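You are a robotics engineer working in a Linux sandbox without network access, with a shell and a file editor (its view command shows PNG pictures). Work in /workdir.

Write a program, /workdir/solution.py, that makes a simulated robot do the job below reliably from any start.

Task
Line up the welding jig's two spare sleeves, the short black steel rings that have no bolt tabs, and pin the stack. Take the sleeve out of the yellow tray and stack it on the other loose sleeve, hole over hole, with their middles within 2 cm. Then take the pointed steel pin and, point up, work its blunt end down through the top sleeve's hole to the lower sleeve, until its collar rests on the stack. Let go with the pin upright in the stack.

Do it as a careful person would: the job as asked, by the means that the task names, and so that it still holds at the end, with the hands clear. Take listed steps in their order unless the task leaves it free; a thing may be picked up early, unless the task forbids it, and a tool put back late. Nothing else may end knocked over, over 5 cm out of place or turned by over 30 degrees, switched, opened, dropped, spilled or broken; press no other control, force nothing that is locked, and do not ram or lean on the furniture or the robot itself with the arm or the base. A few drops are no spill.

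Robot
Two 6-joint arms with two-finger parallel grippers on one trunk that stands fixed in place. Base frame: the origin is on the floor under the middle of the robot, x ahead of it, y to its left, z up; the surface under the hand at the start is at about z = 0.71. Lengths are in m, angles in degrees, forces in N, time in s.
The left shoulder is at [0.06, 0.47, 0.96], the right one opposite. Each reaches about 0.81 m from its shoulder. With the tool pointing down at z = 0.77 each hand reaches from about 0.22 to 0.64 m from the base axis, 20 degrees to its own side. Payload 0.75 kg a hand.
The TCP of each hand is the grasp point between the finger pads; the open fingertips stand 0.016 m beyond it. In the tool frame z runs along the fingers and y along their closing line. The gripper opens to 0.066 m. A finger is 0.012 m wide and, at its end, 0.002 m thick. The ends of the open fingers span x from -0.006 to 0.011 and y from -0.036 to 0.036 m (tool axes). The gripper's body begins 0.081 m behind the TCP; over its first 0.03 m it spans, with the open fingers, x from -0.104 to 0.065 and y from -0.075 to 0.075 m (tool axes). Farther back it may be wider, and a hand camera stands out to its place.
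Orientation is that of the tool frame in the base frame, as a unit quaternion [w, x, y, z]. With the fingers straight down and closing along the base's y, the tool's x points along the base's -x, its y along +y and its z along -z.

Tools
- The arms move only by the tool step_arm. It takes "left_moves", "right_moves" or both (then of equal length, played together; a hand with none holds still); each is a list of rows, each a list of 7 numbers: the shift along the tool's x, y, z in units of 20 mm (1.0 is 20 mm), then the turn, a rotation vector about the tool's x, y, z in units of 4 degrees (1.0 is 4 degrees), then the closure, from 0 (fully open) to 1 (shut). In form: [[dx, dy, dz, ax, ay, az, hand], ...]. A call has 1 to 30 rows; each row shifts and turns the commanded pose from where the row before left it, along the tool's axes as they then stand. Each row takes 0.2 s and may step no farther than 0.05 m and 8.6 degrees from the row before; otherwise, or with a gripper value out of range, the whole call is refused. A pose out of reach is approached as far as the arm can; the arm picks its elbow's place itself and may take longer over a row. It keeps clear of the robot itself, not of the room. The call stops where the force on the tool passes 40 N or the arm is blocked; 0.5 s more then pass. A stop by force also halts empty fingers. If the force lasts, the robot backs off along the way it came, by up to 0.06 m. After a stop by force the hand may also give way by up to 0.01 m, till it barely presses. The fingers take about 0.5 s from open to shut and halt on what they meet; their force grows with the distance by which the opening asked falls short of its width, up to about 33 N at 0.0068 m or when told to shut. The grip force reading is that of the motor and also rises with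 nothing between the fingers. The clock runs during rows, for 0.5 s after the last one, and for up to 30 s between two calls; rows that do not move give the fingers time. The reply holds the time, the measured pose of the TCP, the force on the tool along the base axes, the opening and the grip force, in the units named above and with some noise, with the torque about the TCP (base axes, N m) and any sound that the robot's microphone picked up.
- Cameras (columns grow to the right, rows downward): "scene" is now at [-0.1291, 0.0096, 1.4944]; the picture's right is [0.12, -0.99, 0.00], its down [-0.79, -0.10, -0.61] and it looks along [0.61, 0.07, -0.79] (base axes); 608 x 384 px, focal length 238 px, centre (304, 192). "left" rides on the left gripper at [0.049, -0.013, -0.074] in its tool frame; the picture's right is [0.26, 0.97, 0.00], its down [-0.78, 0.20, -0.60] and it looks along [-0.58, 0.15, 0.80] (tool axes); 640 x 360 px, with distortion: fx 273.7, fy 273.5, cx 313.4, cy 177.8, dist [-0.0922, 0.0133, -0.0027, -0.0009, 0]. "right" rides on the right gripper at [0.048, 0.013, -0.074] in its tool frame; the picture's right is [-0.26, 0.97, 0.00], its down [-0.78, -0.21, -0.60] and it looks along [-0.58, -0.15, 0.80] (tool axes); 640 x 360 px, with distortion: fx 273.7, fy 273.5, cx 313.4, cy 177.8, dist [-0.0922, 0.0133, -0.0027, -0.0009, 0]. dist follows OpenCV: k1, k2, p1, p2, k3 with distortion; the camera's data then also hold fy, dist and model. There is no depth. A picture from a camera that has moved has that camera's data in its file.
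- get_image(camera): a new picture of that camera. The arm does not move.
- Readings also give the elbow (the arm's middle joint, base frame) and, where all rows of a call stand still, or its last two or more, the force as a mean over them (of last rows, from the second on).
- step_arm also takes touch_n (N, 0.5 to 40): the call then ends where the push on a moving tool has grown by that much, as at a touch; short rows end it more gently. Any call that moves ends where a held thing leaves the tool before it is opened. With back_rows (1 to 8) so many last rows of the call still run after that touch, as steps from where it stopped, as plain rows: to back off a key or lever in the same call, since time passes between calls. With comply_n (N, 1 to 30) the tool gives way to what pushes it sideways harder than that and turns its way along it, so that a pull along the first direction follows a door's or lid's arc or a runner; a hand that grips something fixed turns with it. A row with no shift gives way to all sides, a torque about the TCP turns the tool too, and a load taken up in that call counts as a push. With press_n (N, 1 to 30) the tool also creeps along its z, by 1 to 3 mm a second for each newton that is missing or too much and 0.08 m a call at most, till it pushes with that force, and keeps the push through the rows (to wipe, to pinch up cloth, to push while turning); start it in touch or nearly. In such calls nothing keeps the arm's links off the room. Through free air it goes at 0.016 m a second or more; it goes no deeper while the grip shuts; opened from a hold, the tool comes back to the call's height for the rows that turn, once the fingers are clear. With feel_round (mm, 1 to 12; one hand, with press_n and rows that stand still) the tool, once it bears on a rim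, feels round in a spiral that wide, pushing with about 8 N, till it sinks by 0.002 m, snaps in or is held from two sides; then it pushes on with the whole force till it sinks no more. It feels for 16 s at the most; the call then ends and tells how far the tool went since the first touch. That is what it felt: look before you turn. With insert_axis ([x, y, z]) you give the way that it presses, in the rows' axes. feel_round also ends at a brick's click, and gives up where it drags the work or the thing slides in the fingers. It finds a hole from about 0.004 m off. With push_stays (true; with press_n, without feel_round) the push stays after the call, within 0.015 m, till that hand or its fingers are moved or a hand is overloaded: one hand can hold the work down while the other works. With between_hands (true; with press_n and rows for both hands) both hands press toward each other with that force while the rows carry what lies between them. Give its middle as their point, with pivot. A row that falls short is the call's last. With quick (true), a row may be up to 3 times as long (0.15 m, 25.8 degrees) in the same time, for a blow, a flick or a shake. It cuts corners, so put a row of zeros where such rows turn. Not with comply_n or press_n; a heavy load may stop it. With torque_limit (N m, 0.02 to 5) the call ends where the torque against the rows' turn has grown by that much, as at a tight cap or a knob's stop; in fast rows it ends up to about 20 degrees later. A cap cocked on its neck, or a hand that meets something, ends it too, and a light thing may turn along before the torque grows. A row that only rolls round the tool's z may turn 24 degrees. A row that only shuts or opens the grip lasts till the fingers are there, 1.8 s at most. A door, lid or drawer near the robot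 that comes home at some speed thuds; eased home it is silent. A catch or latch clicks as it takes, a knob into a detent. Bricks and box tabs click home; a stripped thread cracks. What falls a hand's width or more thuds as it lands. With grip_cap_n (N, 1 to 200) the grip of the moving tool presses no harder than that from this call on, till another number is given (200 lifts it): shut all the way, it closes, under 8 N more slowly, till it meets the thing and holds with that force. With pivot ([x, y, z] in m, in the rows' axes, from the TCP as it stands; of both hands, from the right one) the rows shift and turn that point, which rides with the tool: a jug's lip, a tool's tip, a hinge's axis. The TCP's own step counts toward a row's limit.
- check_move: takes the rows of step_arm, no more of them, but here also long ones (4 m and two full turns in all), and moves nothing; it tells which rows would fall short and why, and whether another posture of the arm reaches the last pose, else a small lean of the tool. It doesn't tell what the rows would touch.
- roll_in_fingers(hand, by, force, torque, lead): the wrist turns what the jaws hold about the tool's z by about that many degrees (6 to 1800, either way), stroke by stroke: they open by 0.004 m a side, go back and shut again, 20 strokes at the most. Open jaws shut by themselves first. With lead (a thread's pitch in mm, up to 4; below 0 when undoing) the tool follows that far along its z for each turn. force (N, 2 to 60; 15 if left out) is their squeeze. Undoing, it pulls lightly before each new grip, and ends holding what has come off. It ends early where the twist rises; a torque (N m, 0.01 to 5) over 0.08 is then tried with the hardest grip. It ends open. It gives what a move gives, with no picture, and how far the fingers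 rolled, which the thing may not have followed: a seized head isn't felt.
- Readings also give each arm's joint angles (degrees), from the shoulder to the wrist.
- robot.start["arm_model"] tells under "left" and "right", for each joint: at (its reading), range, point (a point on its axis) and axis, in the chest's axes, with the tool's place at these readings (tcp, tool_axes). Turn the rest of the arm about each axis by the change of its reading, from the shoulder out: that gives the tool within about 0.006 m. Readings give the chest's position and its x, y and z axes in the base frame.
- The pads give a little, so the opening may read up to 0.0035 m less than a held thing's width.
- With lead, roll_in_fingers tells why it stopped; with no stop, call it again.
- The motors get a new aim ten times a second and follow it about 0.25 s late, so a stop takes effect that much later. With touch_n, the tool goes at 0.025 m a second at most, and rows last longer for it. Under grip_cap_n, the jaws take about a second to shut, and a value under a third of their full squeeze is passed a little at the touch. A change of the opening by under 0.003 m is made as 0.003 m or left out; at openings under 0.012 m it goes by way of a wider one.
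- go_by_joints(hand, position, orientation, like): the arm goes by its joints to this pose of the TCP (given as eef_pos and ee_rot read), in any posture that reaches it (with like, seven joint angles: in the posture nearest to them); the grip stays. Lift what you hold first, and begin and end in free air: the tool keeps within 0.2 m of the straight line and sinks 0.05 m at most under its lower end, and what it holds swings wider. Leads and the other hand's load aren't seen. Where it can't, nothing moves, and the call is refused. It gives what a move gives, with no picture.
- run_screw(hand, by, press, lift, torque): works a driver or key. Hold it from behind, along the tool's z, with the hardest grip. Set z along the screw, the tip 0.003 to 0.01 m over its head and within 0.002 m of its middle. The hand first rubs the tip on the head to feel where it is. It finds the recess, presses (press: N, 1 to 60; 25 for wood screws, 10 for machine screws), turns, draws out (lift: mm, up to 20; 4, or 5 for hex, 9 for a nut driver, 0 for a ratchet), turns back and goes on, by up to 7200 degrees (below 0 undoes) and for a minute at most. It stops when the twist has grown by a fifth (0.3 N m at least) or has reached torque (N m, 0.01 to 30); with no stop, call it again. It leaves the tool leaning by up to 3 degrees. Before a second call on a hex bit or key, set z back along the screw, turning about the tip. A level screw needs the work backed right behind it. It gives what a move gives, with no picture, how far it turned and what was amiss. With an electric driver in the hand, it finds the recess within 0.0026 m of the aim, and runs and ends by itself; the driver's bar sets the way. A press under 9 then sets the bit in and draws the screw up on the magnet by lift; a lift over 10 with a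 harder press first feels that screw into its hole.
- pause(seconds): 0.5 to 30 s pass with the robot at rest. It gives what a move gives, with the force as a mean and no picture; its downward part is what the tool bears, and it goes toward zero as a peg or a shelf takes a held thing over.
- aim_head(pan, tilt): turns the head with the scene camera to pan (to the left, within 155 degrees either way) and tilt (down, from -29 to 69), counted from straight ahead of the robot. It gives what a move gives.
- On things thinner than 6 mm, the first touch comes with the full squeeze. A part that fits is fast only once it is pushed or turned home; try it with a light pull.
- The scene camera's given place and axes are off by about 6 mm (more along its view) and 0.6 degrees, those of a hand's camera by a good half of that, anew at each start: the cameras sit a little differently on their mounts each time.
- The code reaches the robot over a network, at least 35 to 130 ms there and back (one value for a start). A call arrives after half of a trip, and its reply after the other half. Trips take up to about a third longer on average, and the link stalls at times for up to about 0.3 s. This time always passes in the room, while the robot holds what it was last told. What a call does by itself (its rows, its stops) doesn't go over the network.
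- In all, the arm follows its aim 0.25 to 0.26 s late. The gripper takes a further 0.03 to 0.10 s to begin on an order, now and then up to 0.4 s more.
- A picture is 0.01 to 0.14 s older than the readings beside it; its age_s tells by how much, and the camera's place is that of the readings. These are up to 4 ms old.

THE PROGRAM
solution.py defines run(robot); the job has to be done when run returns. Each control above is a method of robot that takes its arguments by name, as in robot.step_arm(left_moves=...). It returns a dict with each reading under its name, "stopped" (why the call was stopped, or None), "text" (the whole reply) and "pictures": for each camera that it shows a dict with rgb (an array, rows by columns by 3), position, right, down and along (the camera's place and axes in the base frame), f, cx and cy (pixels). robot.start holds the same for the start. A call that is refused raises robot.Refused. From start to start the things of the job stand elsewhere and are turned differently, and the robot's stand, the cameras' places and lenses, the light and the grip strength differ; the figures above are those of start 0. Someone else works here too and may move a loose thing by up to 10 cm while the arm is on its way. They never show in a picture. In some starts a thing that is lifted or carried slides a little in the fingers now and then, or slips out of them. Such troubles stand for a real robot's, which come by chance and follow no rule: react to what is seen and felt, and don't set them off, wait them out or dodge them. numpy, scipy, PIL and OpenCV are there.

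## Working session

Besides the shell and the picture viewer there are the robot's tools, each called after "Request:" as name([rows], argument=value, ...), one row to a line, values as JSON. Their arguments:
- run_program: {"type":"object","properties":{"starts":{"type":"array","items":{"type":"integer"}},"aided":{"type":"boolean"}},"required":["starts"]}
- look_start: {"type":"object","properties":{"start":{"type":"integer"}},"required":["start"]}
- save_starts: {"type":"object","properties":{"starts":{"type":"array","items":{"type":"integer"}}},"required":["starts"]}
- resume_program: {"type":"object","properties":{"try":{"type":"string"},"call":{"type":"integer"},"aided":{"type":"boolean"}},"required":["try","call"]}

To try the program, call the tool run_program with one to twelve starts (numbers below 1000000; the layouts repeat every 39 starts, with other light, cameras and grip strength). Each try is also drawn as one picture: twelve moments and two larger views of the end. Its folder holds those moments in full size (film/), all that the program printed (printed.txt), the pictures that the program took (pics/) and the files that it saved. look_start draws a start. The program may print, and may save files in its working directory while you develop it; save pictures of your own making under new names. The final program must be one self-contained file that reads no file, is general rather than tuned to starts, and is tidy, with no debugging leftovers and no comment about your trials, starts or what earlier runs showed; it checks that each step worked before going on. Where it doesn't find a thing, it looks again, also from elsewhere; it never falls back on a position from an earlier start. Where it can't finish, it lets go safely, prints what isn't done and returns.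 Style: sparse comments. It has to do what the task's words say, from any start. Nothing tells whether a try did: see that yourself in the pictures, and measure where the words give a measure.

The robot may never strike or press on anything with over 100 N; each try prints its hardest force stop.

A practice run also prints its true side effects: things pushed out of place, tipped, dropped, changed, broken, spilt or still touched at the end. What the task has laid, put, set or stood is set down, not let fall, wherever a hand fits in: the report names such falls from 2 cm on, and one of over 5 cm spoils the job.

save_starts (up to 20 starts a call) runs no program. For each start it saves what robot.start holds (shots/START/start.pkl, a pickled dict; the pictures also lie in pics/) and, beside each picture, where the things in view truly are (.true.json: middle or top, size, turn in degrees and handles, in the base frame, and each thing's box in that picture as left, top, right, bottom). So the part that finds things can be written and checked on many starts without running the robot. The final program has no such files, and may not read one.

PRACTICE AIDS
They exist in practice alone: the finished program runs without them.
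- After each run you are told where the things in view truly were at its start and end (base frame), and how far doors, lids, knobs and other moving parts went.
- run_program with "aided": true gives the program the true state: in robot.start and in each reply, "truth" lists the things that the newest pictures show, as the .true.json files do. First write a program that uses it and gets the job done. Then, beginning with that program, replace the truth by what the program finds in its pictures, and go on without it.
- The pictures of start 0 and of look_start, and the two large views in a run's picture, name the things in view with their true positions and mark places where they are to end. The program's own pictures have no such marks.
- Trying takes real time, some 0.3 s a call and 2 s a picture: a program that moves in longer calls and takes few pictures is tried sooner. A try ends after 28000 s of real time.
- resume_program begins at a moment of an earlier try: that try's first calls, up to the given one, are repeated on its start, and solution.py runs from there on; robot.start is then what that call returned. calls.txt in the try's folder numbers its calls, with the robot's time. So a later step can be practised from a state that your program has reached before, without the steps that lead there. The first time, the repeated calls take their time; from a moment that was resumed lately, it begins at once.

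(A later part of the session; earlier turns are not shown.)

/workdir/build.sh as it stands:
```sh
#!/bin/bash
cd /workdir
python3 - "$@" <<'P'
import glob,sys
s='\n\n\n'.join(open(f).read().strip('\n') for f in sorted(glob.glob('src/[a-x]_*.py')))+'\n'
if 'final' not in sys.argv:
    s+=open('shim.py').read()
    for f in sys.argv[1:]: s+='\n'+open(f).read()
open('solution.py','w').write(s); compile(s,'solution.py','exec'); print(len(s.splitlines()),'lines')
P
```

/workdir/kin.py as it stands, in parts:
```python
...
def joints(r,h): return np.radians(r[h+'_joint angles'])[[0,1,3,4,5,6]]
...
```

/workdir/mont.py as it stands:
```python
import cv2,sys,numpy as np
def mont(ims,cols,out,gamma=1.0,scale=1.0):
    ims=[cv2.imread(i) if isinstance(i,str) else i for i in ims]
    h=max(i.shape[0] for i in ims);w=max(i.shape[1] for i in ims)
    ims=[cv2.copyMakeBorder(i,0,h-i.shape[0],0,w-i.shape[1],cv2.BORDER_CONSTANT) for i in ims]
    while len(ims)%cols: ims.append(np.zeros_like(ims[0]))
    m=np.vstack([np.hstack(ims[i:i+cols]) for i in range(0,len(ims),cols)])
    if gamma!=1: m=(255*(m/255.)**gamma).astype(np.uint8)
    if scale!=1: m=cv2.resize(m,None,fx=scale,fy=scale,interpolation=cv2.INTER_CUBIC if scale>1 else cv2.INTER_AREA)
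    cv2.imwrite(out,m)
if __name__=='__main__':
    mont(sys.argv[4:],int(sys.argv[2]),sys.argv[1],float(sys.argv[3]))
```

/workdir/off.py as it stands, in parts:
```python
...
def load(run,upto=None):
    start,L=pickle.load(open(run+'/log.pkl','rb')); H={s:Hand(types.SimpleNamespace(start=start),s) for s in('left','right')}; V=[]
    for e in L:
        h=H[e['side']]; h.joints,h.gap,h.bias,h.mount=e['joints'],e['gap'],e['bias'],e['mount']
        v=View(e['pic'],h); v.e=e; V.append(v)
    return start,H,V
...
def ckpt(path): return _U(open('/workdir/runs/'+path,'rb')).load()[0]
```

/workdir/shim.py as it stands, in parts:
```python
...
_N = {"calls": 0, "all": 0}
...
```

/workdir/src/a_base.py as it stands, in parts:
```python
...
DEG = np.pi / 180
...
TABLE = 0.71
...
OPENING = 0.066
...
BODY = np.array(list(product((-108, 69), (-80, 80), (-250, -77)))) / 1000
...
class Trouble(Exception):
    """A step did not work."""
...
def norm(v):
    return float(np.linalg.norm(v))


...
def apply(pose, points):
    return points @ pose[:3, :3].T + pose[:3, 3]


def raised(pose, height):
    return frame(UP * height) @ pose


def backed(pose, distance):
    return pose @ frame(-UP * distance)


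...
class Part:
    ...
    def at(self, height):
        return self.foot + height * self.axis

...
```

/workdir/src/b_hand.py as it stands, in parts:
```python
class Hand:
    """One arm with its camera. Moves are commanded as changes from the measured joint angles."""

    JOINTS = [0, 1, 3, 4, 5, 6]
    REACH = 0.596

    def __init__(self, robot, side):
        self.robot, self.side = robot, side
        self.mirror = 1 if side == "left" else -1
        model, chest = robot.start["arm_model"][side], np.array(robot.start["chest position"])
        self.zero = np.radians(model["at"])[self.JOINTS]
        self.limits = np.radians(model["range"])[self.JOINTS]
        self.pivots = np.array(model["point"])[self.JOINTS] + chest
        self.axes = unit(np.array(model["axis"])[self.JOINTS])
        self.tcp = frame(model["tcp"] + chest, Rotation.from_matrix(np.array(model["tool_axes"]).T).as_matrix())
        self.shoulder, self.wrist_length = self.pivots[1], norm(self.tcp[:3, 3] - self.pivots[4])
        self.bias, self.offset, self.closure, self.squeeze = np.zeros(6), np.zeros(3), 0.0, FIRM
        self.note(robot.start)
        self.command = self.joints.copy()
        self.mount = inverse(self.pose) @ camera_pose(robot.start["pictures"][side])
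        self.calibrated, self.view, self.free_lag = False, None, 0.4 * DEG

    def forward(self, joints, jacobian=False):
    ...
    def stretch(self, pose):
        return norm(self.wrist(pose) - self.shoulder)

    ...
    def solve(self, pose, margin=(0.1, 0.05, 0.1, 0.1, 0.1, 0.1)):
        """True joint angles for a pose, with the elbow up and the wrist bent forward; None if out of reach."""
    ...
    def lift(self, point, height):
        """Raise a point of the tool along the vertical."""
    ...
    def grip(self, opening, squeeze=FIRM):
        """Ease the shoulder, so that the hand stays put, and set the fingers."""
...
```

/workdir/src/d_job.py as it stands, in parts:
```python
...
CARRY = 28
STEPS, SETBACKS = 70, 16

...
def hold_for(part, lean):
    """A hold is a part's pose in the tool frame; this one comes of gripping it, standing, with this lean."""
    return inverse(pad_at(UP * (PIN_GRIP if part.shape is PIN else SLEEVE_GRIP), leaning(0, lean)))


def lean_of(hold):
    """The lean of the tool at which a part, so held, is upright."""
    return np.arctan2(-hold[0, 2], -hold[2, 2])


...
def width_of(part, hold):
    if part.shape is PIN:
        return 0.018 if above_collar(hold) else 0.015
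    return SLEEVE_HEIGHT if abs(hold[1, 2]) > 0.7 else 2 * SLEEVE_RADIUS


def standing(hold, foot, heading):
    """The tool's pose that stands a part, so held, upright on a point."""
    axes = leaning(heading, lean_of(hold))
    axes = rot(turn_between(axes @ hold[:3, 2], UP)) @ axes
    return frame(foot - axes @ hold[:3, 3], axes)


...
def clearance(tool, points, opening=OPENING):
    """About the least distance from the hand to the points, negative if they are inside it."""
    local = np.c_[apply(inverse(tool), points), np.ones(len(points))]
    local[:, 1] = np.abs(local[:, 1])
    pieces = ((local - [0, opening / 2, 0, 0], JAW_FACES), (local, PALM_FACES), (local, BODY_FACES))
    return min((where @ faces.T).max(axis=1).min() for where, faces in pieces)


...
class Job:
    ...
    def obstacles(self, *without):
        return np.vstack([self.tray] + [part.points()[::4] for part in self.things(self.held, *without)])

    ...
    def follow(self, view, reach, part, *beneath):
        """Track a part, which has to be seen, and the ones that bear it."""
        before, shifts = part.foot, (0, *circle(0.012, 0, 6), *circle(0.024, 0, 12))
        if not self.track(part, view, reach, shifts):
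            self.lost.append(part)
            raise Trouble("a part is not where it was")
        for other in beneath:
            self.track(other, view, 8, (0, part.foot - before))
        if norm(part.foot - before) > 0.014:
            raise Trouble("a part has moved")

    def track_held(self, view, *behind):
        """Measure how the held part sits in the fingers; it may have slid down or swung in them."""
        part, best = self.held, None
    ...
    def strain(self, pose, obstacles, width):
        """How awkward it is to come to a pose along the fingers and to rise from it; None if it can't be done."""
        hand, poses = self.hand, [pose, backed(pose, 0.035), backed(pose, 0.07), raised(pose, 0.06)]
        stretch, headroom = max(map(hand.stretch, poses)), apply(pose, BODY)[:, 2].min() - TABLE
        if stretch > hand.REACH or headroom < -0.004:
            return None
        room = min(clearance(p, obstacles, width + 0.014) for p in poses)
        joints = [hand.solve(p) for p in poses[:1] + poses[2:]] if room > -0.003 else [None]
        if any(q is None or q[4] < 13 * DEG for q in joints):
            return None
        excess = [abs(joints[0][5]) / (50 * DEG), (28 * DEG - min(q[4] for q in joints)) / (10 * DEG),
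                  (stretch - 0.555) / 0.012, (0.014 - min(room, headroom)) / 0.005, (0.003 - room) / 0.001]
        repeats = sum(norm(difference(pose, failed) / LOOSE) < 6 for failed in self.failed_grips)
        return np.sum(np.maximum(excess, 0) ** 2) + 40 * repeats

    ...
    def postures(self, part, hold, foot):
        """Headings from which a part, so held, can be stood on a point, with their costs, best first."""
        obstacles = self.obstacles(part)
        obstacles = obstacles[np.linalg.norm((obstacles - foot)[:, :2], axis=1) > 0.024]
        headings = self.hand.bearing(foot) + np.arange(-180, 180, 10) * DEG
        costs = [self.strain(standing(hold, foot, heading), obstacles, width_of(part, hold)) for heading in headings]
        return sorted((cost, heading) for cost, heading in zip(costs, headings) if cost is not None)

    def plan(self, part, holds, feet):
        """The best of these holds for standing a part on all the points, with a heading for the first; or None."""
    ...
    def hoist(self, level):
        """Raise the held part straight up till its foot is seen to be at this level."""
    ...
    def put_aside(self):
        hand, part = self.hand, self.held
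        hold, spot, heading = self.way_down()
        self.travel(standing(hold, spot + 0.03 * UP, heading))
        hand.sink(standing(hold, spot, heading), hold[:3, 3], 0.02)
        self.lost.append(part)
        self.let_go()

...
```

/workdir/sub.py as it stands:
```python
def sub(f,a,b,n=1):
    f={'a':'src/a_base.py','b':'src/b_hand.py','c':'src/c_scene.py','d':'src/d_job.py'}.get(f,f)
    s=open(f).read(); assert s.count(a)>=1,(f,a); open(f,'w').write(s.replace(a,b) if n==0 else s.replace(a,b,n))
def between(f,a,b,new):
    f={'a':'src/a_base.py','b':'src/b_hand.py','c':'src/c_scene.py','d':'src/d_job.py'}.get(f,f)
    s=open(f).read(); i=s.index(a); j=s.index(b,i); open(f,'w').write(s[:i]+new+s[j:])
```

```bash
cd /workdir && cat off.py devhooks.py; ls runs | awk -F_ '{print $1}' | uniq -c | tail -20; cat runs/040_start106/dev.txt | cut -c1-220 | head -70
```

```text
import pickle,types,sys,glob,time
exec(''.join(open(f).read() for f in sorted(glob.glob('/workdir/src/[a-x]_*.py'))))
from mont import mont
np.set_printoptions(suppress=True,linewidth=220,precision=2)
def replay(run,side='left',idx=1):
    data=pickle.load(open(run+'/log.pkl','rb')); start,L=data[0],data[idx]
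    h=Hand(types.SimpleNamespace(start=start),side); V=[]
    for t,r,d in L: h.note(r); V.append(View(d['pictures'][side],h))
    return start,h,V
def overlay(view,parts,box=None,s=3,gamma=.6,others=None):
    im=view.rgb[:,:,::-1].copy(); im=(255*(im/255.)**gamma).astype(np.uint8)
    c,_=cv2.findContours(view.fingers,cv2.RETR_LIST,cv2.CHAIN_APPROX_NONE)
    im=cv2.resize(im,None,fx=s,fy=s,interpolation=cv2.INTER_CUBIC)
    cv2.drawContours(im,[k*s+s//2 for k in c],-1,(255,128,0),1)
    for k,p in enumerate(parts):
        o=p.outline(view,parts[:k] if others is None else others)
        if o is None: continue
        g,w=find_edges(view.grey,o[1],o[2],o[3],2.5)
        for uv,gg,ww in zip(o[1],g,w): cv2.circle(im,tuple(np.round(((uv+.5)*s-.5)*8).astype(int)),8,(0,255,0) if abs(gg)<1 and ww>.1 else (0,0,255),-1,cv2.LINE_AA,3)
    if box: im=im[box[1]*s:box[3]*s,box[0]*s:box[2]*s]
    return im
def load(run,upto=None):
    start,L=pickle.load(open(run+'/log.pkl','rb')); H={s:Hand(types.SimpleNamespace(start=start),s) for s in('left','right')}; V=[]
    for e in L:
        h=H[e['side']]; h.joints,h.gap,h.bias,h.mount=e['joints'],e['gap'],e['bias'],e['mount']
        v=View(e['pic'],h); v.e=e; V.append(v)
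    return start,H,V
def truth(st,name): return [np.array(t['centre']) for t in st['truth'] if t['name']==name]
def surveyed(run):
    import os
    st,H,V=load(run); h=H['left']; f=run+'/cal.pkl'; V=V[:12]
    if os.path.exists(f): h.bias,h.mount=pickle.load(open(f,'rb'))
    else:
        h.bias,h.mount=V[0].e['bias'],V[0].e['mount']; h.calibrate(V); pickle.dump((h.bias,h.mount),open(f,'wb'))
    for v in V: v.refresh()
    return st,h,V
import types as _t
_m=_t.ModuleType('solmod'); sys.modules['solmod']=_m
for _k in ('Hand','Job','Part','View'): setattr(_m,_k,globals()[_k])
class _U(pickle.Unpickler):
    def persistent_load(self,k): return {'PIN':PIN,'SLEEVE':SLEEVE,'robot':types.SimpleNamespace(check_move=lambda **k:{'text':'every row is in reach'})}[k]
def ckpt(path): return _U(open('/workdir/runs/'+path,'rb')).load()[0]
def _wrap(cls, name, after=None, before=None):
    if not hasattr(cls, name): return
    f = getattr(cls, name)
    def g(self, *a, **k):
        if before: before(self, *a, **k)
        try: r = f(self, *a, **k)
        except Trouble as t:
            _say("  !", name, t, "view", len(_LOG) - 1, "call", _N["all"]); raise
        if after: after(self, r, *a, **k)
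        return r
    g.__name__ = name
    setattr(cls, name, g)
_F = open("dev.txt", "w")
def _say(*a): print(*a, file=_F, flush=True)
def _nm(j, p): return "pin" if p is j.pin else "upper" if p is j.upper else "lower" if p is j.lower else "?"
def _send2(self, path, **k):
    _N["calls"] += 1
    try: _send(self, path, **k)
    finally: _MOV.append((self.side, self.command.copy(), self.joints.copy(), len(path), "", self.gap, len(_LOG), _N["last"].get(self.side + "_ft_force"), _N["last"].get(self.side + "_wrist_torque"), _N["last"].get("stopped"), self.stretch(self.pose), self.pose[:3, 3], _N["last"].get("text")))
    if _N["last"]["stopped"] or "sound" in _N["last"]["text"] or "heard" in _N["last"]["text"]: _say("TEXT", [l for l in _N["last"]["text"].splitlines() if "ound" in l or "heard" in l])
Hand.send = _send2
def _m(view): return _LOG[view.index]["fits"][-1][3] if _LOG[view.index]["fits"] else -1
def _mh(view): return [round(f[3], 2) for f in _LOG[view.index]["fits"] if f[2]]
def _tr(j, r, part, view, *a):
    s = ""
    if j.held: s = "rel %s" % ((j.held.foot - part.at(.03)) * 1e3)
    _say("  v%d %s %s m %.2f %s%s" % (view.index, _nm(j, part), (part.foot * 1e3).round(1), _m(view), s, "" if r else " MISS"))
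_wrap(Job, "track", _tr)
def _th(j, r, view, *b):
    l = j.held.local
    _say("  v%d held %s ax %s m %s gap %.4f z %.1f" % (view.index, (l[:3, 3] * 1e3).round(1), np.degrees([np.arctan2(-l[0, 2], -l[2, 2]), l[1, 2]]).round(1), _mh(view), j.hand.gap, j.held.foot[2] * 1e3))
_wrap(Job, "track_held", _th)
_wrap(Job, "plan", lambda j, r, *a: _say("plan", j.hand.side, r and (np.degrees(lean_of(r[0])).round(1).item(), np.degrees(r[1]).round(1).item())))
def _sb(h, *a): _N["c0"] = _N["calls"]
def _er(h, goal, point): return h.error(goal, point) * np.repeat([1e3, 57.3], 3)
_wrap(Hand, "move", lambda h, r, goal, point=PAD, tol=LOOSE: _say("    move", _N["calls"] - _N["c0"], _er(h, goal, point)) if tol is SNUG or _N["calls"] - _N["c0"] > 4 else None, _sb)
_wrap(Hand, "sink", lambda h, r, goal, point, d: _say("    sink", _N["calls"] - _N["c0"], _er(h, goal, point), "lag %.2f %.2f" % (np.degrees(h.lag), np.degrees(h.free_lag))), _sb)
_wrap(Hand, "lift", lambda h, r, *a: _say("    lift", _N["calls"] - _N["c0"]), _sb)
_wrap(Hand, "grip", lambda h, r, o, *a: _say("    grip", o, h.gap, *a))
_wrap(Hand, "calibrate", lambda h, r, v: _say("cal", r, np.degrees(h.bias)))
_wrap(Job, "survey", lambda j, r: _say("survey", [(_nm(j, p), (p.foot * 1e3).round().tolist()) for p in j.things()]))
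_wrap(Job, "search", lambda j, r, p: _say("search", _nm(j, p), (p.middle * 1e3).round(), p.axis, p.sunk, "view", len(_LOG) - 1))
_wrap(Job, "righting_grip", lambda j, r, p, ob, most=None: None if most else _say("righting none") if r is None else _say("righting", _nm(j, p), "z", r[:3, 2], "x", r[:3, 0], "hold lean %.0f" % np.degrees(lean_of(inverse(r) @ p.pose))))
_wrap(Job, "put_aside", None, lambda j, *a: _say("put_aside", _nm(j, j.held)))
_sg = sightings
def sightings(*a):
    r = _sg(*a); _say("  sightings", len(a[1]), [(round(p.match, 2), (p.middle * 1e3).round().tolist(), p.axis.round(1).tolist()) for p in r[:3]]); return r
_wrap(Job, "way_down", lambda j, r: _say("  way down lean %.0f" % np.degrees(lean_of(r[0])), r[1], "heading %.0f" % np.degrees(r[2]), "axis", (standing(*r) @ j.held.local)[:3, 2]))
def _adv(j):
    _N["adv"] = _N.get("adv", 0) + 1
    _mod(); _P(open("ck_%d.pkl" % _N["all"], "wb")).dump((j, _N["all"], _N["start"])); _say("== advance, call", _N["all"])
_wrap(Job, "advance", None, _adv)
_wrap(Job, "change_hands", lambda j, r: _say("hand", j.hand.side)); _wrap(Job, "recover", None, lambda j, t: _say("== recover, call", _N["all"])); _wrap(Job, "travel"); _wrap(Job, "let_go", None, lambda j: _say("    let go at", j.held.foot * 1e3, j.held.axis))
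_wrap(Hand, "shift", lambda h, r, o: _say("shift", o * 1e3))
     12 021
      1 022
     12 023
     10 024
     12 025
      1 026
      6 027
      6 028
      1 029
      6 030
      8 031
      8 032
     12 033
      1 034
      1 035
      8 036
      4 037
      1 038
     12 039
      1 040
== advance, call 0
cal True [-0.    0.1   0.28 -0.69 -1.27 -1.69]
survey [('pin', [483.0, 131.0, 705.0]), ('upper', [284.0, 179.0, 711.0]), ('lower', [342.0, -164.0, 708.0]), ('?', [483.0, 51.0, 707.0]), ('?', [482.0, 131.0, 708.0])]
== advance, call 25
plan left (34.0, -112.5)
    grip 0.056 0.056
  v12 upper [283.5 181.7 710.5] m 0.91 
  v13 upper [283.1 181.8 710. ] m 0.93 
    move 3 [ 0.41  0.29  0.88 -0.39  0.12 -0.04]
  v14 upper [282.7 181.6 709.8] m 0.84 
    move 0 [ 0.03  0.07  0.66 -0.38  0.13 -0.04]
    grip 0 0.0427
    lift 8
  v15 held [12.5 -0.  19.4] ax [33.8  0.3] m [0.94] gap 0.0427 z 724.3
== advance, call 50
plan left (33.8, -66.0)
  v16 held [12.5 -0.  19.4] ax [33.8  0.3] m [1.0] gap 0.0427 z 761.6
  v16 lower [ 338.6 -166.1  708.6] m 0.97 rel [-56.64   6.65  22.98]
  v17 held [12.5 -0.  19.4] ax [33.8  0.3] m [0.99] gap 0.0427 z 751.2
  v17 lower [ 340.5 -166.2  708.5] m 0.79 rel [-5.05 -0.92 12.61]
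    move 1 [ 0.7  -0.77  0.41 -0.19 -0.26  0.21]
  v18 held [12.5 -0.  19.4] ax [33.8  0.3] m [0.99] gap 0.0427 z 744.1
  v18 lower [ 340.3 -166.1  708.5] m 0.95 rel [-0.53  0.67  5.61]
    sink 14 [-0.4   0.76  0.59 -0.26 -0.1   0.02] lag -0.04 -0.08
  v19 held [12.5 -0.  19.6] ax [33.7  0.4] m [0.99] gap 0.0427 z 737.8
    let go at [ 340.45 -166.37  737.85] [ 0.   -0.01  1.  ]
  ! grip the left arm did not get there: stopped in row 2 (left hand): the force on the tool passed its limit at 40 N (the readings are from after the stop); the commanded pose is now the measured one view 19 call 79
  ! let_go the left arm did not get there: stopped in row 2 (left hand): the force on the tool passed its limit at 40 N (the readings are from after the stop); the commanded pose is now the measured one view 19 call 79
  ! advance the left arm did not get there: stopped in row 2 (left hand): the force on the tool passed its limit at 40 N (the readings are from after the stop); the commanded pose is now the measured one view 19 call 79
== recover, call 79
== advance, call 80
plan left (42.0, 1.3)
    grip 0.034 0.0337
  v20 pin [483.4 128.8 705.4] m 0.92 
  v21 pin [483.4 129.2 705.5] m 0.86 
    move 1 [ 0.39  0.79 -0.41 -0.07 -0.33 -0.29]
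  v22 pin [483.  129.4 705.5] m 0.93 
    move 7 [ 0.15 -0.49  0.    0.04 -0.18 -0.65]
    grip 0 0.0167
    lift 11
  v23 held [38.1 -0.1 44.7] ax [42.1  0.5] m [0.85] gap 0.0167 z 749.5
== advance, call 115
plan left (42.1, -66.2)
  v24 held [38.1 -0.1 44.7] ax [42.2  0.5] m [0.94] gap 0.0167 z 798.8
  v24 upper [ 338.6 -168.2  739. ] m 0.92 rel [-77.65  39.26  29.8 ]
  v24 lower [ 338.7 -167.5  708.5] m 1.00 rel [-77.77  38.53  60.26]
  v25 held [38.2 -0.2 44.7] ax [42.2  0.6] m [0.88] gap 0.0167 z 784.8
  v25 upper [ 338.6 -168.2  739. ] m 0.88 rel [-2.32 -1.9  15.78]
  v25 lower [ 338.7 -167.5  708.5] m 0.88 rel [-2.43 -2.63 46.24]
    move 9 [ 0.01 -0.09  1.79 -0.07  0.02 -0.13]
  v26 held [38.2 -0.2 44.6] ax [42.3  0.6] m [0.89] gap 0.0167 z 773.2
  v26 upper [ 340.2 -167.7  739. ] m 1.00 rel [-1.66 -0.41  4.25]
  v26 lower [ 338.7 -167.5  708.5] m 1.00 rel [-0.19 -0.55 34.72]
    sink 15 [ 1.04 -1.82  9.5  -0.72 -0.29  0.05] lag 0.88 0.80
    sink 17 [-1.02  2.17  1.38  0.47  0.2  -0.03] lag 1.34 0.80
  v27 held [38.2 -0.2 44.6] ax [42.2  0.6] m [0.84, 0.84, 0.84, 0.19, 0.17, 0.83] gap 0.0169 z 739.8
    let go at [ 339.37 -170.24  739.84] [-0.    0.01  1.  ]
    grip 0.066 0.0661
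  v28 pin [ 339.5 -171.   737.9] m 0.90 
  v28 upper [ 339.2 -169.3  738.9] m 0.95 
  v28 lower [ 338.7 -167.5  708.5] m 0.95 
== advance, call 175
```

```bash
cd /workdir && cat > t45.py <<'P'
# plans under several stretch limits
from off import *
import multiprocessing as mp, os
def one(d):
    cks=sorted(glob.glob(d+'/ck_*.pkl'),key=lambda f:int(f.split('ck_')[1][:-4]) if f.split('ck_')[1][:-4].isdigit() else 1e9)
    j=None
    try:
        for f in cks[1:2]: j=ckpt(f[5:])
    except Exception as e: return d+' '+repr(e)[:60]
    if j is None or j.pin is None: return d+' -'
    s='%-14s L%2d '%(d[5:],int(d.split('start')[1])%39)+str([(p.foot*1e3).round()[:2].astype(int).tolist() for p in (j.upper,j.lower,j.pin)])
    for side in (0,1):
      for L in ((0.596,0.575,0.565,0.555) if side==0 else (0.565,)):
        j.hand.REACH=L; s+=' |'
        for part,dest in ((j.upper,j.lower.at(.03)),(j.pin,j.lower.at(.06))):
            r=j.plan(part,[hold_for(part,a*DEG) for a in range(14,55,4)],[part.foot,dest])
            if r is None: s+='  --    '; continue
            hg=j.postures(part,r[0],dest)[0][1]
            st=max(j.hand.stretch(standing(r[0],dest,hg)),j.hand.stretch(standing(r[0],part.foot,r[1])))
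            s+=' %2.0f %.3f'%(np.degrees(lean_of(r[0])),st)
      j.hand,j.idle=j.idle,j.hand
    return s
seen={}
for d in sorted(glob.glob('runs/0[234]*_start*')):
    if len(glob.glob(d+'/ck_*.pkl'))>1: seen[int(d.split('start')[1])%39]=d
print(len(seen))
with mp.Pool(os.cpu_count()) as P:
    for s in P.imap(one,[seen[k] for k in sorted(seen)]): print(s,flush=True)
P
nproc; time python3 t45.py
```

```text
2
32multiprocessing.pool.RemoteTraceback: 
"""
Traceback (most recent call last):
  File "/workdir/t45.py", line 16, in one
    r=j.plan(part,[hold_for(part,a*DEG) for a in range(14,55,4)],[part.foot,dest])
  File "<string>", line 1143, in plan
  File "<string>", line 1138, in postures
  File "<string>", line 1126, in strain
AttributeError: 'Job' object has no attribute 'failed_grips'
"""

The above exception was the direct cause of the following exception:

Traceback (most recent call last):
  File "/workdir/t45.py", line 28, in <module>
    for s in P.imap(one,[seen[k] for k in sorted(seen)]): print(s,flush=True)
             ~~~~~~^^^^^^^^^^^^^^^^^^^^^^^^^^^^^^^^^^^^^
AttributeError: 'Job' object has no attribute 'failed_grips'

real	0m0.892s
user	0m0.802s
sys	0m0.223s
```

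```bash
cd /workdir && sed -i "s/    if j is None or j.pin is None: return d+' -'/    if j is None or j.pin is None: return d+' -'\n    j.failed_grips=[]; j.hand.offset=j.idle.offset=np.zeros(3)/" t45.py && time python3 t45.py
```

```text
32
025_start0     L 0 [[322, 232], [340, -84], [523, 184]] | 18 0.560 22 0.549 | 18 0.560 22 0.549 | 18 0.560 22 0.549 | 22 0.547 26 0.536 |  --      --    
035_start40    L 1 [[428, 177], [503, 10], [536, 180]] | 22 0.564 26 0.553 | 22 0.564 26 0.553 | 26 0.551 26 0.553 | 26 0.551 30 0.540 |  --      --    
036_start2     L 2 [[231, 176], [311, -149], [431, 125]] | 30 0.568 34 0.557 | 30 0.568 34 0.557 | 34 0.556 34 0.557 | 38 0.548 38 0.544 | 42 0.561 46 0.561
036_start3     L 3 [[284, 177], [382, 33], [483, 126]] | 14 0.496 22 0.471 | 14 0.496 22 0.471 | 14 0.496 22 0.471 | 14 0.496 22 0.471 | 38 0.564  --    
033_start43    L 4 [[282, 177], [295, -5], [481, 126]] | 14 0.483 22 0.470 | 14 0.483 22 0.470 | 14 0.483 22 0.470 | 14 0.483 22 0.470 | 38 0.564  --    
025_start5     L 5 [[271, 224], [409, -65], [469, 171]] | 22 0.564 26 0.553 | 22 0.564 26 0.553 | 26 0.551 26 0.553 | 26 0.551 30 0.539 |  --      --    
033_start45    L 6 [[342, 137], [477, -98], [543, 90]] | 38 0.582 42 0.570 | 42 0.571 42 0.570 | 46 0.564 46 0.559 |  --     54 0.553 | 34 0.562  --    
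032_start7     L 7 [[333, 228], [482, -23], [533, 178]] | 26 0.561 30 0.550 | 26 0.561 30 0.550 | 26 0.561 30 0.550 | 30 0.549 34 0.537 |  --      --    multiprocessing.pool.RemoteTraceback: 
"""
Traceback (most recent call last):
  File "/workdir/t45.py", line 17, in one
    r=j.plan(part,[hold_for(part,a*DEG) for a in range(14,55,4)],[part.foot,dest])
  File "<string>", line 1143, in plan
  File "<string>", line 1135, in postures
  File "<string>", line 968, in obstacles
AttributeError: 'Job' object has no attribute 'tray'. Did you mean: 'track'?
"""

The above exception was the direct cause of the following exception:

Traceback (most recent call last):
  File "/workdir/t45.py", line 29, in <module>
    for s in P.imap(one,[seen[k] for k in sorted(seen)]): print(s,flush=True)
             ~~~~~~^^^^^^^^^^^^^^^^^^^^^^^^^^^^^^^^^^^^^
AttributeError: 'Job' object has no attribute 'tray'

real	1m11.062s
user	2m18.648s
sys	0m0.623s
```

```bash
cd /workdir && sed -i "s/    j.failed_grips=\[\]/    j.tray=getattr(j,'tray',np.array([TABLE*UP])); j.failed_grips=[]/; s/for k in sorted(seen)\]/for k in sorted(seen) if k>7]/" t45.py && time python3 t45.py
```

```text
32
021_start8     L 8 [[270, 179], [286, -58], [470, 130]] | 14 0.527 22 0.503 | 14 0.527 22 0.503 | 14 0.527 22 0.503 | 14 0.527 22 0.503 | 38 0.562  --    
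037_start9     L 9 [[381, 272], [426, -20], [580, 217]] | 14 0.564 22 0.539 | 14 0.564 22 0.539 | 18 0.550 22 0.539 | 18 0.550 22 0.539 |  --      --    
033_start49    L10 [[232, 184], [339, -82], [433, 137]] | 18 0.558 22 0.547 | 18 0.558 22 0.547 | 18 0.558 22 0.547 | 22 0.544 26 0.533 |  --      --    
036_start11    L11 [[225, 176], [337, -17], [425, 123]] | 14 0.513 18 0.502 | 14 0.513 18 0.502 | 14 0.513 18 0.502 | 14 0.513 18 0.502 |  --     42 0.564
023_start12    L12 [[224, 176], [324, -29], [423, 125]] | 14 0.518 18 0.507 | 14 0.518 18 0.507 | 14 0.518 18 0.507 | 14 0.518 18 0.507 | 34 0.557 42 0.563
036_start13    L13 [[224, 127], [219, -86], [424, 74]] | 14 0.532 22 0.507 | 14 0.532 22 0.507 | 14 0.532 22 0.507 | 14 0.532 22 0.507 | 34 0.556 30 0.555
023_start14    L14 [[289, 236], [375, -51], [491, 191]] | 18 0.548 22 0.537 | 18 0.548 22 0.537 | 18 0.548 22 0.537 | 18 0.548 22 0.537 |  --      --    
023_start15    L15 [[281, 231], [308, -28], [481, 183]] | 14 0.510 18 0.499 | 14 0.510 18 0.499 | 14 0.510 18 0.499 | 14 0.510 18 0.499 |  --      --    
033_start55    L16 [[332, 236], [441, -66], [533, 190]] | 26 0.571 30 0.559 | 26 0.571 30 0.559 | 30 0.558 34 0.546 | 34 0.546 34 0.546 |  --      --    
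025_start17    L17 [[283, 228], [276, 43], [483, 179]] | 14 0.432 22 0.439 | 14 0.432 22 0.439 | 14 0.432 22 0.439 | 14 0.432 22 0.439 |  --      --    
036_start19    L19 [[230, 181], [346, -158], [430, 132]] | 34 0.578 38 0.566 | 38 0.567 38 0.566 | 42 0.559 42 0.554 |  --     46 0.547 |  --     54 0.560
038_start20    L20 [[403, 61], [405, 63], [449, 30]] | 22 0.461 22 0.513 | 22 0.461 22 0.513 | 22 0.461 22 0.513 | 22 0.461 22 0.513 | 30 0.549 30 0.549
031_start22    L22 [[320, 226], [323, 6], [521, 174]] | 14 0.486 22 0.473 | 14 0.486 22 0.473 | 14 0.486 22 0.473 | 14 0.486 22 0.473 |  --      --    
033_start62    L23 [[425, 235], [420, -55], [628, 188]] | 22 0.562 26 0.551 | 22 0.562 26 0.551 | 22 0.562 26 0.551 | 26 0.549 30 0.538 |  --      --    
023_start24    L24 [[326, 235], [423, -81], [527, 188]] | 30 0.560 30 0.561 | 30 0.560 30 0.561 | 30 0.560 34 0.548 | 34 0.548 38 0.536 |  --      --    
033_start64    L25 [[328, 174], [416, -16], [528, 121]] | 14 0.555 22 0.531 | 14 0.555 22 0.531 | 14 0.555 22 0.531 | 18 0.542 22 0.531 |  --      --    
032_start27    L27 [[228, 127], [338, -91], [428, 74]] | 18 0.565 22 0.554 | 18 0.565 22 0.554 | 22 0.552 22 0.554 | 22 0.552 26 0.541 | 30 0.563 30 0.557
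040_start106   L28 [[284, 179], [342, -164], [483, 131]] | 34 0.582 42 0.559 | 38 0.571 42 0.559 | 42 0.563 42 0.559 |  --     46 0.551 | 42 0.559  --    
025_start30    L30 [[382, 79], [366, -137], [582, 29]] | 34 0.569 38 0.560 | 34 0.569 38 0.560 | 38 0.557 38 0.560 | 42 0.550 42 0.552 | 22 0.564  --    
032_start31    L31 [[288, 130], [385, -5], [489, 80]] | 14 0.529 22 0.506 | 14 0.529 22 0.506 | 14 0.529 22 0.506 | 14 0.529 22 0.506 | 26 0.562 42 0.563
036_start33    L33 [[384, 281], [356, -8], [585, 231]] | 14 0.515 22 0.502 | 14 0.515 22 0.502 | 14 0.515 22 0.502 | 14 0.515 22 0.502 |  --      --    
031_start35    L35 [[330, 129], [325, -32], [529, 78]] | 14 0.521 22 0.537 | 14 0.521 22 0.537 | 14 0.521 22 0.537 | 14 0.521 22 0.537 | 30 0.560  --    
033_start75    L36 [[379, 270], [498, -51], [579, 215]] | 34 0.570 38 0.557 | 34 0.570 38 0.557 | 38 0.558 38 0.557 | 42 0.551 42 0.548 |  --      --    
037_start38    L38 [[282, 81], [333, -32], [481, 32]] | 14 0.524 22 0.534 | 14 0.524 22 0.534 | 14 0.524 22 0.534 | 14 0.524 22 0.534 | 18 0.538 30 0.555
real	3m51.257s
user	7m14.784s
sys	0m1.159s
```

```bash
cd /workdir && grep -c "passed its limit" runs/0[234]*/printed.txt runs/0[234]*/dev.txt 2>/dev/null | grep -v ":0" ; ls runs/039_start106 runs/039_start106/pics | head -80 | tr '\n' ' '; sed -n 40,175p runs/039_start106/calls.txt | cut -c1-150
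```

```text
runs/021_start19/printed.txt:1
runs/024_start23/printed.txt:1
runs/027_start20/printed.txt:7
runs/027_start25/printed.txt:7
runs/028_start13/printed.txt:2
runs/028_start20/printed.txt:4
runs/031_start9/printed.txt:2
runs/036_start11/printed.txt:1
runs/039_start106/printed.txt:17
runs/040_start106/printed.txt:1
runs/021_start19/dev.txt:3
runs/024_start23/dev.txt:1
runs/027_start20/dev.txt:14
runs/027_start25/dev.txt:18
runs/028_start13/dev.txt:6
runs/028_start20/dev.txt:8
runs/031_start9/dev.txt:4
runs/036_start11/dev.txt:2
runs/040_start106/dev.txt:3
runs/039_start106: calls.txt film film.png pics printed.txt solution.py  runs/039_start106/pics: 000_left.json 000_left.png 000_right.json 000_right.png 000_scene.json 000_scene.png 003_left.json 003_left.png 006_left.json 006_left.png 008_left.json 008_left.png 011_left.json 011_left.png 013_left.json 013_left.png 016_left.json 016_left.png 018_left.json 018_left.png 020_left.json 020_left.png 023_left.json 023_left.png 025_left.json 025_left.png 027_left.json 027_left.png 030_left.json 030_left.png 040_left.json 040_left.png 042_left.json 042_left.png 047_left.json 047_left.png 058_left.json 058_left.png 067_left.json 067_left.png 069_left.json 069_left.png 091_left.json 091_left.png 101_left.json 101_left.png 111_left.json 111_left.png 121_left.json 121_left.png 127_left.json 127_left.png 131_left.json 131_left.png 148_left.json 148_left.png 158_left.json 158_left.png 164_left.json 164_left.png 167_left.json 167_left.png 170_left.json 170_left.png 40 52.3 s step_arm
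41 54.0 s step_arm
42 55.0 s step_arm
43 55.9 s step_arm
44 56.9 s step_arm
45 57.9 s step_arm
46 58.8 s step_arm
47 59.8 s step_arm
48 60.7 s step_arm
49 60.8 s get_image
50 61.0 s check_move
51 61.0 s check_move
52 61.1 s check_move
53 61.2 s check_move
54 63.0 s step_arm
55 68.3 s step_arm
56 68.3 s get_image
57 70.0 s step_arm
58 70.0 s get_image
59 71.3 s step_arm
60 72.0 s step_arm
61 72.8 s step_arm
62 74.3 s step_arm
63 75.3 s step_arm
64 76.1 s step_arm
65 76.9 s step_arm
66 78.4 s step_arm
67 79.5 s step_arm
68 80.2 s step_arm
69 81.0 s step_arm
70 82.5 s step_arm
71 83.7 s step_arm
72 84.9 s step_arm
73 85.7 s step_arm
74 86.6 s step_arm
75 88.2 s step_arm
76 89.3 s step_arm
77 89.4 s get_image
78 89.5 s check_move
79 89.5 s check_move
80 89.6 s check_move
81 89.7 s check_move
82 90.7 s step_arm
83 91.4 s step_arm
84 92.2 s step_arm
85 93.8 s step_arm
86 93.8 s get_image
87 93.9 s check_move
88 94.0 s check_move
89 94.0 s check_move
90 94.1 s check_move
91 95.2 s step_arm
92 96.0 s step_arm
93 96.7 s step_arm
94 98.3 s step_arm
95 98.3 s get_image
96 98.4 s check_move
97 98.5 s check_move
98 98.6 s check_move
99 98.6 s check_move
100 99.7 s step_arm
101 100.5 s step_arm
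102 101.2 s step_arm
103 102.8 s step_arm
104 102.8 s get_image
105 103.0 s check_move
106 103.0 s check_move
107 103.1 s check_move
108 103.1 s check_move
109 105.1 s step_arm
110 105.1 s get_image
111 107.2 s step_arm
112 108.1 s step_arm
113 108.2 s get_image
114 109.2 s step_arm
115 110.3 s step_arm
116 111.1 s step_arm
117 111.9 s step_arm
118 113.4 s step_arm
119 114.6 s step_arm
120 115.8 s step_arm
121 116.5 s step_arm
122 117.3 s step_arm
123 118.8 s step_arm
124 120.0 s step_arm
125 120.9 s step_arm
126 122.1 s step_arm
127 123.2 s step_arm
128 123.3 s get_image
129 123.4 s check_move
130 123.4 s check_move
131 123.5 s check_move
132 123.6 s check_move
133 124.7 s step_arm
134 125.5 s step_arm
135 126.2 s step_arm
136 127.8 s step_arm
137 127.8 s get_image
138 127.9 s check_move
139 128.0 s check_move
140 128.0 s check_move
141 128.1 s check_move
142 130.1 s step_arm
143 130.1 s get_image
144 132.1 s step_arm
145 133.3 s step_arm
146 133.3 s get_image
147 134.5 s step_arm
148 134.6 s get_image
149 135.6 s step_arm
150 136.5 s step_arm
151 137.7 s step_arm
152 138.6 s step_arm
153 139.6 s step_arm
154 140.5 s step_arm
155 141.5 s step_arm
156 142.4 s step_arm
157 143.4 s step_arm
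158 144.3 s step_arm
159 145.3 s step_arm
160 146.2 s step_arm
161 147.2 s step_arm
162 148.2 s step_arm
163 149.1 s step_arm
164 150.3 s step_arm
165 151.1 s step_arm
166 151.8 s step_arm
167 153.4 s step_arm
168 154.5 s step_arm
169 155.3 s step_arm
170 156.0 s step_arm
171 157.6 s step_arm
172 158.8 s step_arm
173 159.6 s step_arm
174 160.4 s step_arm
175 162.0 s step_arm
```

```bash
cd /workdir && for r in 021_start19 024_start23 031_start9 036_start11; do echo "== $r"; grep -B4 -m1 "passed its limit" runs/$r/dev.txt | cut -c1-170; done
cat > t46.py <<'P'
from off import *
run='runs/040_start106'
M=pickle.load(open(run+'/mov.pkl','rb'))
st,L=pickle.load(open(run+'/log.pkl','rb')); h=Hand(types.SimpleNamespace(start=st),'left')
print('links',norm(h.pivots[2]-h.pivots[1]),norm(h.pivots[4]-h.pivots[2]))
for lo,hi in ((0,.4),(.4,.5),(.5,.54),(.54,.555),(.555,.57),(.57,.6)):
    F=[norm(m[7]) for m in M if m[0]=='left' and lo<=m[10]<hi]
    print(lo,hi,len(F),np.round(sorted(F)[-6:]))
print([m[12] for m in M if m[9]][0])
P
python3 t46.py
```

```text
== 021_start19
    move 9 [   5.82 -169.25  -76.72  -42.85   51.68   -6.1 ]
  v18 upper [229.6 185.3 715.3] m 0.78 
    move 9 [-291.24   58.83  -70.21  -64.33   34.46  160.41]
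  v19 upper [229.6 185.3 715.3] m -1.00 
  ! move the left arm was stopped: stopped in row 10 (left hand): the force on the tool passed its limit at 40 N (the readings are from after the stop); the commanded pos
== 024_start23
  ! lift the left arm did not get there: stopped in row 2 (left hand): the held thing left the tool; the commanded pose is now the measured one view 14 call 48
plan 18.0 7.3
  v15 upper [423.9 235.3 712.7] m 0.98 rel [-22.02  -5.48   7.92]
  v16 upper [423.4 235.6 712.7] m 1.00 rel [-25.4   -0.06 -40.75]
  ! move the left arm did not get there: stopped in row 3 (left hand): the force on the tool passed its limit at 40 N (the readings are from after the stop); the commande
== 031_start9
    lift 13
  v24 held [22.2  0.5 54.2] ax [21.3  0.2] m [0.97] gap 0.0168 z 751.0
plan left (21.3, -34.1)
    grip 0.066 0.0659
  ! advance the left arm did not get there: stopped in row 3 (left hand): the force on the tool passed its limit at 40 N (the readings are from after the stop); the comma
== 036_start11
    move 9 [-0.87  0.92 -0.67  0.21  0.47  0.3 ]
  v62 upper [ 370.9 -117.4  707.4] m 0.99 
    move 1 [-0.65 -0.21 -0.6   0.12  0.11 -0.12]
    grip 0 0.0421
  ! lift the left arm did not get there: stopped in row 2 (left hand): the force on the tool passed its limit at 40 N (the readings are from after the stop); the commande
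links 0.30587178686501965 0.30001648288052446
0 0.4 21 [17. 18. 18. 19. 19. 19.]
0.4 0.5 28 [20. 20. 20. 21. 22. 22.]
0.5 0.54 9 [10. 17. 21. 23. 24. 30.]
0.54 0.555 1 [29.]
0.555 0.57 49 [30. 30. 31. 31. 32. 35.]
0.57 0.6 23 [36. 36. 36. 37. 37. 37.]
time: 86.8
left_eef_pos: [0.3381, -0.1665, 0.7661]
left_ee_rot: [0.235, 0.508, 0.813, -0.16]
left_ft_force: [3.0, -6.2, -1.5]
left_mean force: [9.94, -20.56, -9.14]
left_wrist_torque: [0.28, 0.01, -0.03]
left_grip_width: 0.0657
left_finger_force: 0.1
left_joint angles: [66.4, 67.0, 0.0, 40.3, -0.1, 39.8, 2.5]
left_elbow: [0.1798, 0.196, 1.0232]
right_eef_pos: [0.297, -0.4005, 1.0052]
right_ee_rot: [0.01, 0.003, 1.0, 0.006]
right_ft_force: [3.6, 1.2, 3.9]
right_mean force: [1.0, 0.39, -0.04]
right_wrist_torque: [-0.1, 0.31, 0.01]
right_grip_width: 0.0661
right_finger_force: 0.0
right_joint angles: [16.0, -21.0, 0.0, 121.9, 0.4, 78.0, 16.2]
right_elbow: [0.0098, -0.4841, 1.2608]
left joints allow a turn about the tool's z of: [170.0, -170.0]
chest position: [0.0001, -0.0001, 0.96]
chest axes: [[1.0, 0.0, 0.0], [0.0, 1.0, 0.0], [0.0, 0.0, 1.0]]
head pan, tilt: [20.7, 59.8]
stops so far: 1, the hardest at 40 N
stopped in row 2 (left hand): the force on the tool passed its limit at 40 N (the readings are from after the stop); the commanded pose is now the measured one
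```

```bash
cd /workdir && cat > t47.py <<'P'
from off import *
for d in ('040_start106/ck_25.pkl',sorted(glob.glob('runs/033_start45/ck_2?.pkl'))[0][5:],sorted(glob.glob('runs/036_start19/ck_2?.pkl'))[0][5:]):
    j=ckpt(d); j.failed_grips=[]; hand=j.hand; print(d)
    for part,dest in ((j.upper,j.lower.at(.03)),(j.pin,j.lower.at(.06))):
      for lean in range(30,55,4):
        hold=hold_for(part,lean*DEG); s='%s %d'%('pin' if part is j.pin else 'slv',lean)
        for foot in (part.foot,dest):
            P=j.postures(part,hold,foot)
            if not P: s+=' | none'; continue
            c,hd=P[0]; pose=standing(hold,foot,hd)
            ob=j.obstacles(part); ob=ob[np.linalg.norm((ob-foot)[:,:2],axis=1)>.024]
            poses=[pose, backed(pose, 0.035), backed(pose, 0.07), raised(pose, 0.06)]
            js=[hand.solve(p) for p in poses]
            s+=' | c %5.1f hd %4.0f st %.3f head %3.0f room %3.0f q4 %3.0f q5 %3.0f'%(c,np.degrees(hd),max(map(hand.stretch,poses)),1e3*(apply(pose,BODY)[:,2].min()-TABLE),1e3*min(clearance(p,ob,width_of(part,hold)+.014) for p in poses),np.degrees(min(q[4] for q in js)),np.degrees(js[0][5]))
        print(s)
P
python3 t47.py
```

```text
040_start106/ck_25.pkl
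slv 30 | c   9.2 hd   -2 st 0.316 head  56 room   7 q4  28 q5 136 | none
slv 34 | c  12.2 hd    8 st 0.331 head  49 room   4 q4  35 q5 141 | c   5.2 hd  -66 st 0.582 head  77 room 110 q4  32 q5  -0
slv 38 | c  18.3 hd   88 st 0.507 head  42 room   2 q4  77 q5 160 | c   2.0 hd  -66 st 0.571 head  70 room 104 q4  24 q5  -0
slv 42 | c  43.4 hd -182 st 0.504 head  35 room  -2 q4  78 q5 -156 | c   1.6 hd  -56 st 0.563 head  63 room  97 q4  19 q5  29
slv 46 | none | c   2.0 hd  -46 st 0.562 head  55 room  90 q4  24 q5  60
slv 50 | none | c   2.6 hd  -46 st 0.555 head  48 room  83 q4  22 q5  75
slv 54 | none | c   3.8 hd  -36 st 0.564 head  41 room  82 q4  33 q5  91
pin 30 | c   1.8 hd  -19 st 0.451 head  86 room  30 q4  21 q5  56 | none
pin 34 | c   2.9 hd   -9 st 0.449 head  79 room  33 q4  25 q5  83 | c   8.0 hd  -66 st 0.589 head 143 room 116 q4  41 q5  -0
pin 38 | c   4.0 hd   -9 st 0.441 head  72 room  28 q4  24 q5  98 | c   3.1 hd  -66 st 0.576 head 135 room 116 q4  32 q5  -0
pin 42 | c   4.9 hd    1 st 0.450 head  65 room  24 q4  33 q5 111 | c   0.7 hd  -66 st 0.564 head 128 room 116 q4  24 q5  -0
pin 46 | c   5.5 hd   21 st 0.490 head  58 room  16 q4  52 q5 117 | c   1.1 hd  -56 st 0.555 head 121 room 121 q4  20 q5  32
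pin 50 | c   5.8 hd -119 st 0.547 head  50 room  33 q4  73 q5 -121 | c   1.7 hd  -46 st 0.553 head 113 room 115 q4  25 q5  63
pin 54 | c   6.0 hd -119 st 0.550 head  43 room  33 q4  76 q5 -123 | c   2.7 hd  -46 st 0.544 head 106 room 110 q4  23 q5  78
033_start45/ck_25.pkl
slv 30 | c   6.1 hd  -90 st 0.369 head  60 room  10 q4  24 q5 -114 | none
slv 34 | c   8.4 hd    0 st 0.379 head  53 room   7 q4  32 q5 125 | none
slv 38 | c  11.3 hd -120 st 0.416 head  46 room   4 q4  47 q5 -131 | c   5.0 hd  -54 st 0.582 head  74 room  29 q4  26 q5  -0
slv 42 | c  17.7 hd  -90 st 0.352 head  38 room   1 q4  33 q5 -145 | c   2.8 hd  -54 st 0.571 head  67 room  25 q4  18 q5  -0
slv 46 | c  39.0 hd    0 st 0.370 head  31 room  -2 q4  42 q5 146 | c   2.8 hd  -44 st 0.564 head  59 room  29 q4  15 q5  35
slv 50 | none | c   2.8 hd  -34 st 0.565 head  52 room  29 q4  23 q5  68
slv 54 | none | c   3.3 hd  -34 st 0.558 head  44 room  26 q4  22 q5  84
pin 30 | c   0.0 hd  -38 st 0.516 head  94 room  34 q4  26 q5  -0 | none
pin 34 | c   0.8 hd  -28 st 0.505 head  87 room  31 q4  21 q5  28 | none
pin 38 | c   1.8 hd  -18 st 0.500 head  79 room  29 q4  22 q5  61 | c   7.2 hd  -54 st 0.587 head 139 room  76 q4  35 q5  -0
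pin 42 | c   2.9 hd   -8 st 0.503 head  72 room  27 q4  29 q5  85 | c   2.8 hd  -54 st 0.575 head 132 room  69 q4  26 q5  -0
pin 46 | c   3.8 hd   -8 st 0.496 head  65 room  22 q4  28 q5  98 | c   1.5 hd  -54 st 0.563 head 125 room  66 q4  18 q5  -0
pin 50 | c   4.4 hd   22 st 0.557 head  57 room  17 q4  60 q5 105 | c   2.0 hd  -34 st 0.564 head 117 room  61 q4  26 q5  58
pin 54 | c   4.8 hd  -98 st 0.556 head  50 room  15 q4  61 q5 -109 | c   2.2 hd  -34 st 0.555 head 110 room  59 q4  24 q5  72
036_start19/ck_25.pkl
slv 30 | c  10.7 hd -129 st 0.319 head  58 room   6 q4  36 q5 -141 | none
slv 34 | c  12.1 hd -119 st 0.301 head  51 room   5 q4  35 q5 -149 | c   3.7 hd  -66 st 0.578 head  77 room  68 q4  31 q5  -0
slv 38 | c  15.6 hd -119 st 0.301 head  44 room   2 q4  38 q5 -154 | c   1.2 hd  -66 st 0.567 head  70 room  65 q4  23 q5  -0
slv 42 | c  35.8 hd -109 st 0.279 head  36 room  -1 q4  40 q5 -164 | c   1.4 hd  -56 st 0.559 head  63 room  83 q4  19 q5  30
slv 46 | none | c   1.8 hd  -46 st 0.558 head  56 room  88 q4  23 q5  62
slv 50 | none | c   2.8 hd  -46 st 0.550 head  48 room  81 q4  22 q5  77
slv 54 | none | c   3.6 hd  -36 st 0.559 head  41 room  80 q4  32 q5  93
pin 30 | c   2.8 hd  -12 st 0.420 head  89 room  34 q4  23 q5  80 | none
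pin 34 | c   4.0 hd  -12 st 0.409 head  82 room  33 q4  22 q5  96 | c   6.0 hd  -66 st 0.585 head 143 room  93 q4  40 q5  -0
pin 38 | c   4.9 hd   -2 st 0.416 head  75 room  30 q4  31 q5 111 | c   1.9 hd  -66 st 0.572 head 136 room  92 q4  31 q5  -0
pin 42 | c   5.7 hd    8 st 0.430 head  68 room  24 q4  40 q5 120 | c   0.4 hd  -66 st 0.559 head 128 room  90 q4  23 q5  -0
pin 46 | c   6.2 hd   28 st 0.475 head  60 room  18 q4  59 q5 125 | c   1.2 hd  -56 st 0.550 head 121 room  89 q4  19 q5  33
pin 50 | c   6.5 hd   38 st 0.509 head  53 room  15 q4  70 q5 128 | c   1.8 hd  -46 st 0.549 head 114 room 109 q4  25 q5  65
pin 54 | c   6.7 hd -132 st 0.549 head  46 room  39 q4  81 q5 -130 | c   2.8 hd  -36 st 0.555 head 106 room 110 q4  34 q5  84
```

```bash
cd /workdir && rm -rf src_bak5 && cp -r src src_bak5 && python3 - <<'P'
from sub import *
sub('b','''    REACH = 0.596
''','''    REACH, EASY_REACH = 0.596, 0.565  # from shoulder to wrist; on a straighter arm, friction reads as a large force
''')
sub('b','''        self.calibrated, self.view, self.free_lag = False, None, 0.4 * DEG
''','''        self.calibrated, self.view, self.free_lag, self.reach = False, None, 0.4 * DEG, self.REACH
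''')
sub('b','''                self.command = self.joints.copy()
                raise Trouble(f"the {self.side} arm did not''','''                self.command = self.joints.copy()
                if "force" in str(reply["stopped"]) and self.stretch(self.pose) > self.EASY_REACH:
                    self.reach = self.EASY_REACH
                raise Trouble(f"the {self.side} arm did not''')
sub('d','if stretch > hand.REACH or headroom','if stretch > hand.reach or headroom')
sub('d','''(stretch - 0.555) / 0.012, (0.014 - min(room, headroom)) / 0.005, (0.003 - room) / 0.001]''',
'''(stretch - 0.555) / 0.012, (stretch - 0.57) / 0.004,
                  (0.014 - min(room, headroom)) / 0.005, (0.003 - room) / 0.001]''')
sub('d','''            self.lost.append(part)
            hand.grip(OPENING)
        elif part and isinstance(trouble, BadHold):
            hand.lift(part.local[:3, 3], TABLE + 0.085 - part.foot[2])
            self.put_aside()
        elif part:
            self.hoist(TABLE + 0.075)
''','''            self.lost.append(part)
        if self.held and isinstance(trouble, BadHold):
            hand.lift(part.local[:3, 3], TABLE + 0.085 - part.foot[2])
            self.put_aside()
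        elif self.held:
            self.hoist(TABLE + 0.075)
        elif hand.closure == 1:
            hand.grip(OPENING)
''')
sub('d','STEPS, SETBACKS = 70, 16','STEPS, SETBACKS = 90, 24')
P
cat > exp12.py <<'P'
# the far plan with a flatter lean, to exercise the way out of force stops
_sgrip = Job.standing_grip
def _sg2(self, part, destination):
    if part is self.upper and not _N.get("once"):
        _N["once"] = 1
        f = self.plan(part, [hold_for(part, 32.5 * DEG)], [part.foot, destination])
        if f: return standing(f[0], part.foot, f[1])
    return _sgrip(self, part, destination)
Job.standing_grip = _sg2
P
./build.sh exp12.py
```

```text
1504 lines
```

Request:
run_program(starts=[106])

```text
start 106: the program ran to its end; ended at 181 s after 169 calls; force stops 0; side effects: none; picture: runs/041_start106/film.png
truly, at the start (base frame, m): spare bush middle [0.28, 0.18, 0.729], turned -90.0 degrees; spare bush middle [0.338, -0.166, 0.725], turned 19.0 degrees; locating pin middle [0.48, 0.13, 0.75], turned -90.0 degrees; shim middle [0.45, -0.265, 0.711], turned -65.0 degrees; pin tray middle [0.3, 0.18, 0.727], turned -90.0 degrees; shim middle [0.56, -0.325, 0.712], turned -125.0 degrees; gusset bracket middle [0.6, 0.15, 0.728], turned -78.0 degrees
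truly, at the end (base frame, m): spare bush middle [0.336, -0.167, 0.755], turned 114.0 degrees; spare bush middle [0.338, -0.166, 0.725], turned 19.0 degrees; locating pin middle [0.336, -0.168, 0.78], turned -155.0 degrees; shim middle [0.45, -0.265, 0.711], turned -65.0 degrees; shim middle [0.56, -0.325, 0.712], turned -125.0 degrees; pin tray middle [0.3, 0.18, 0.727], turned -90.0 degrees; gusset bracket middle [0.6, 0.15, 0.728], turned -78.0 degrees
Done: the sleeves are stacked and pinned.
```

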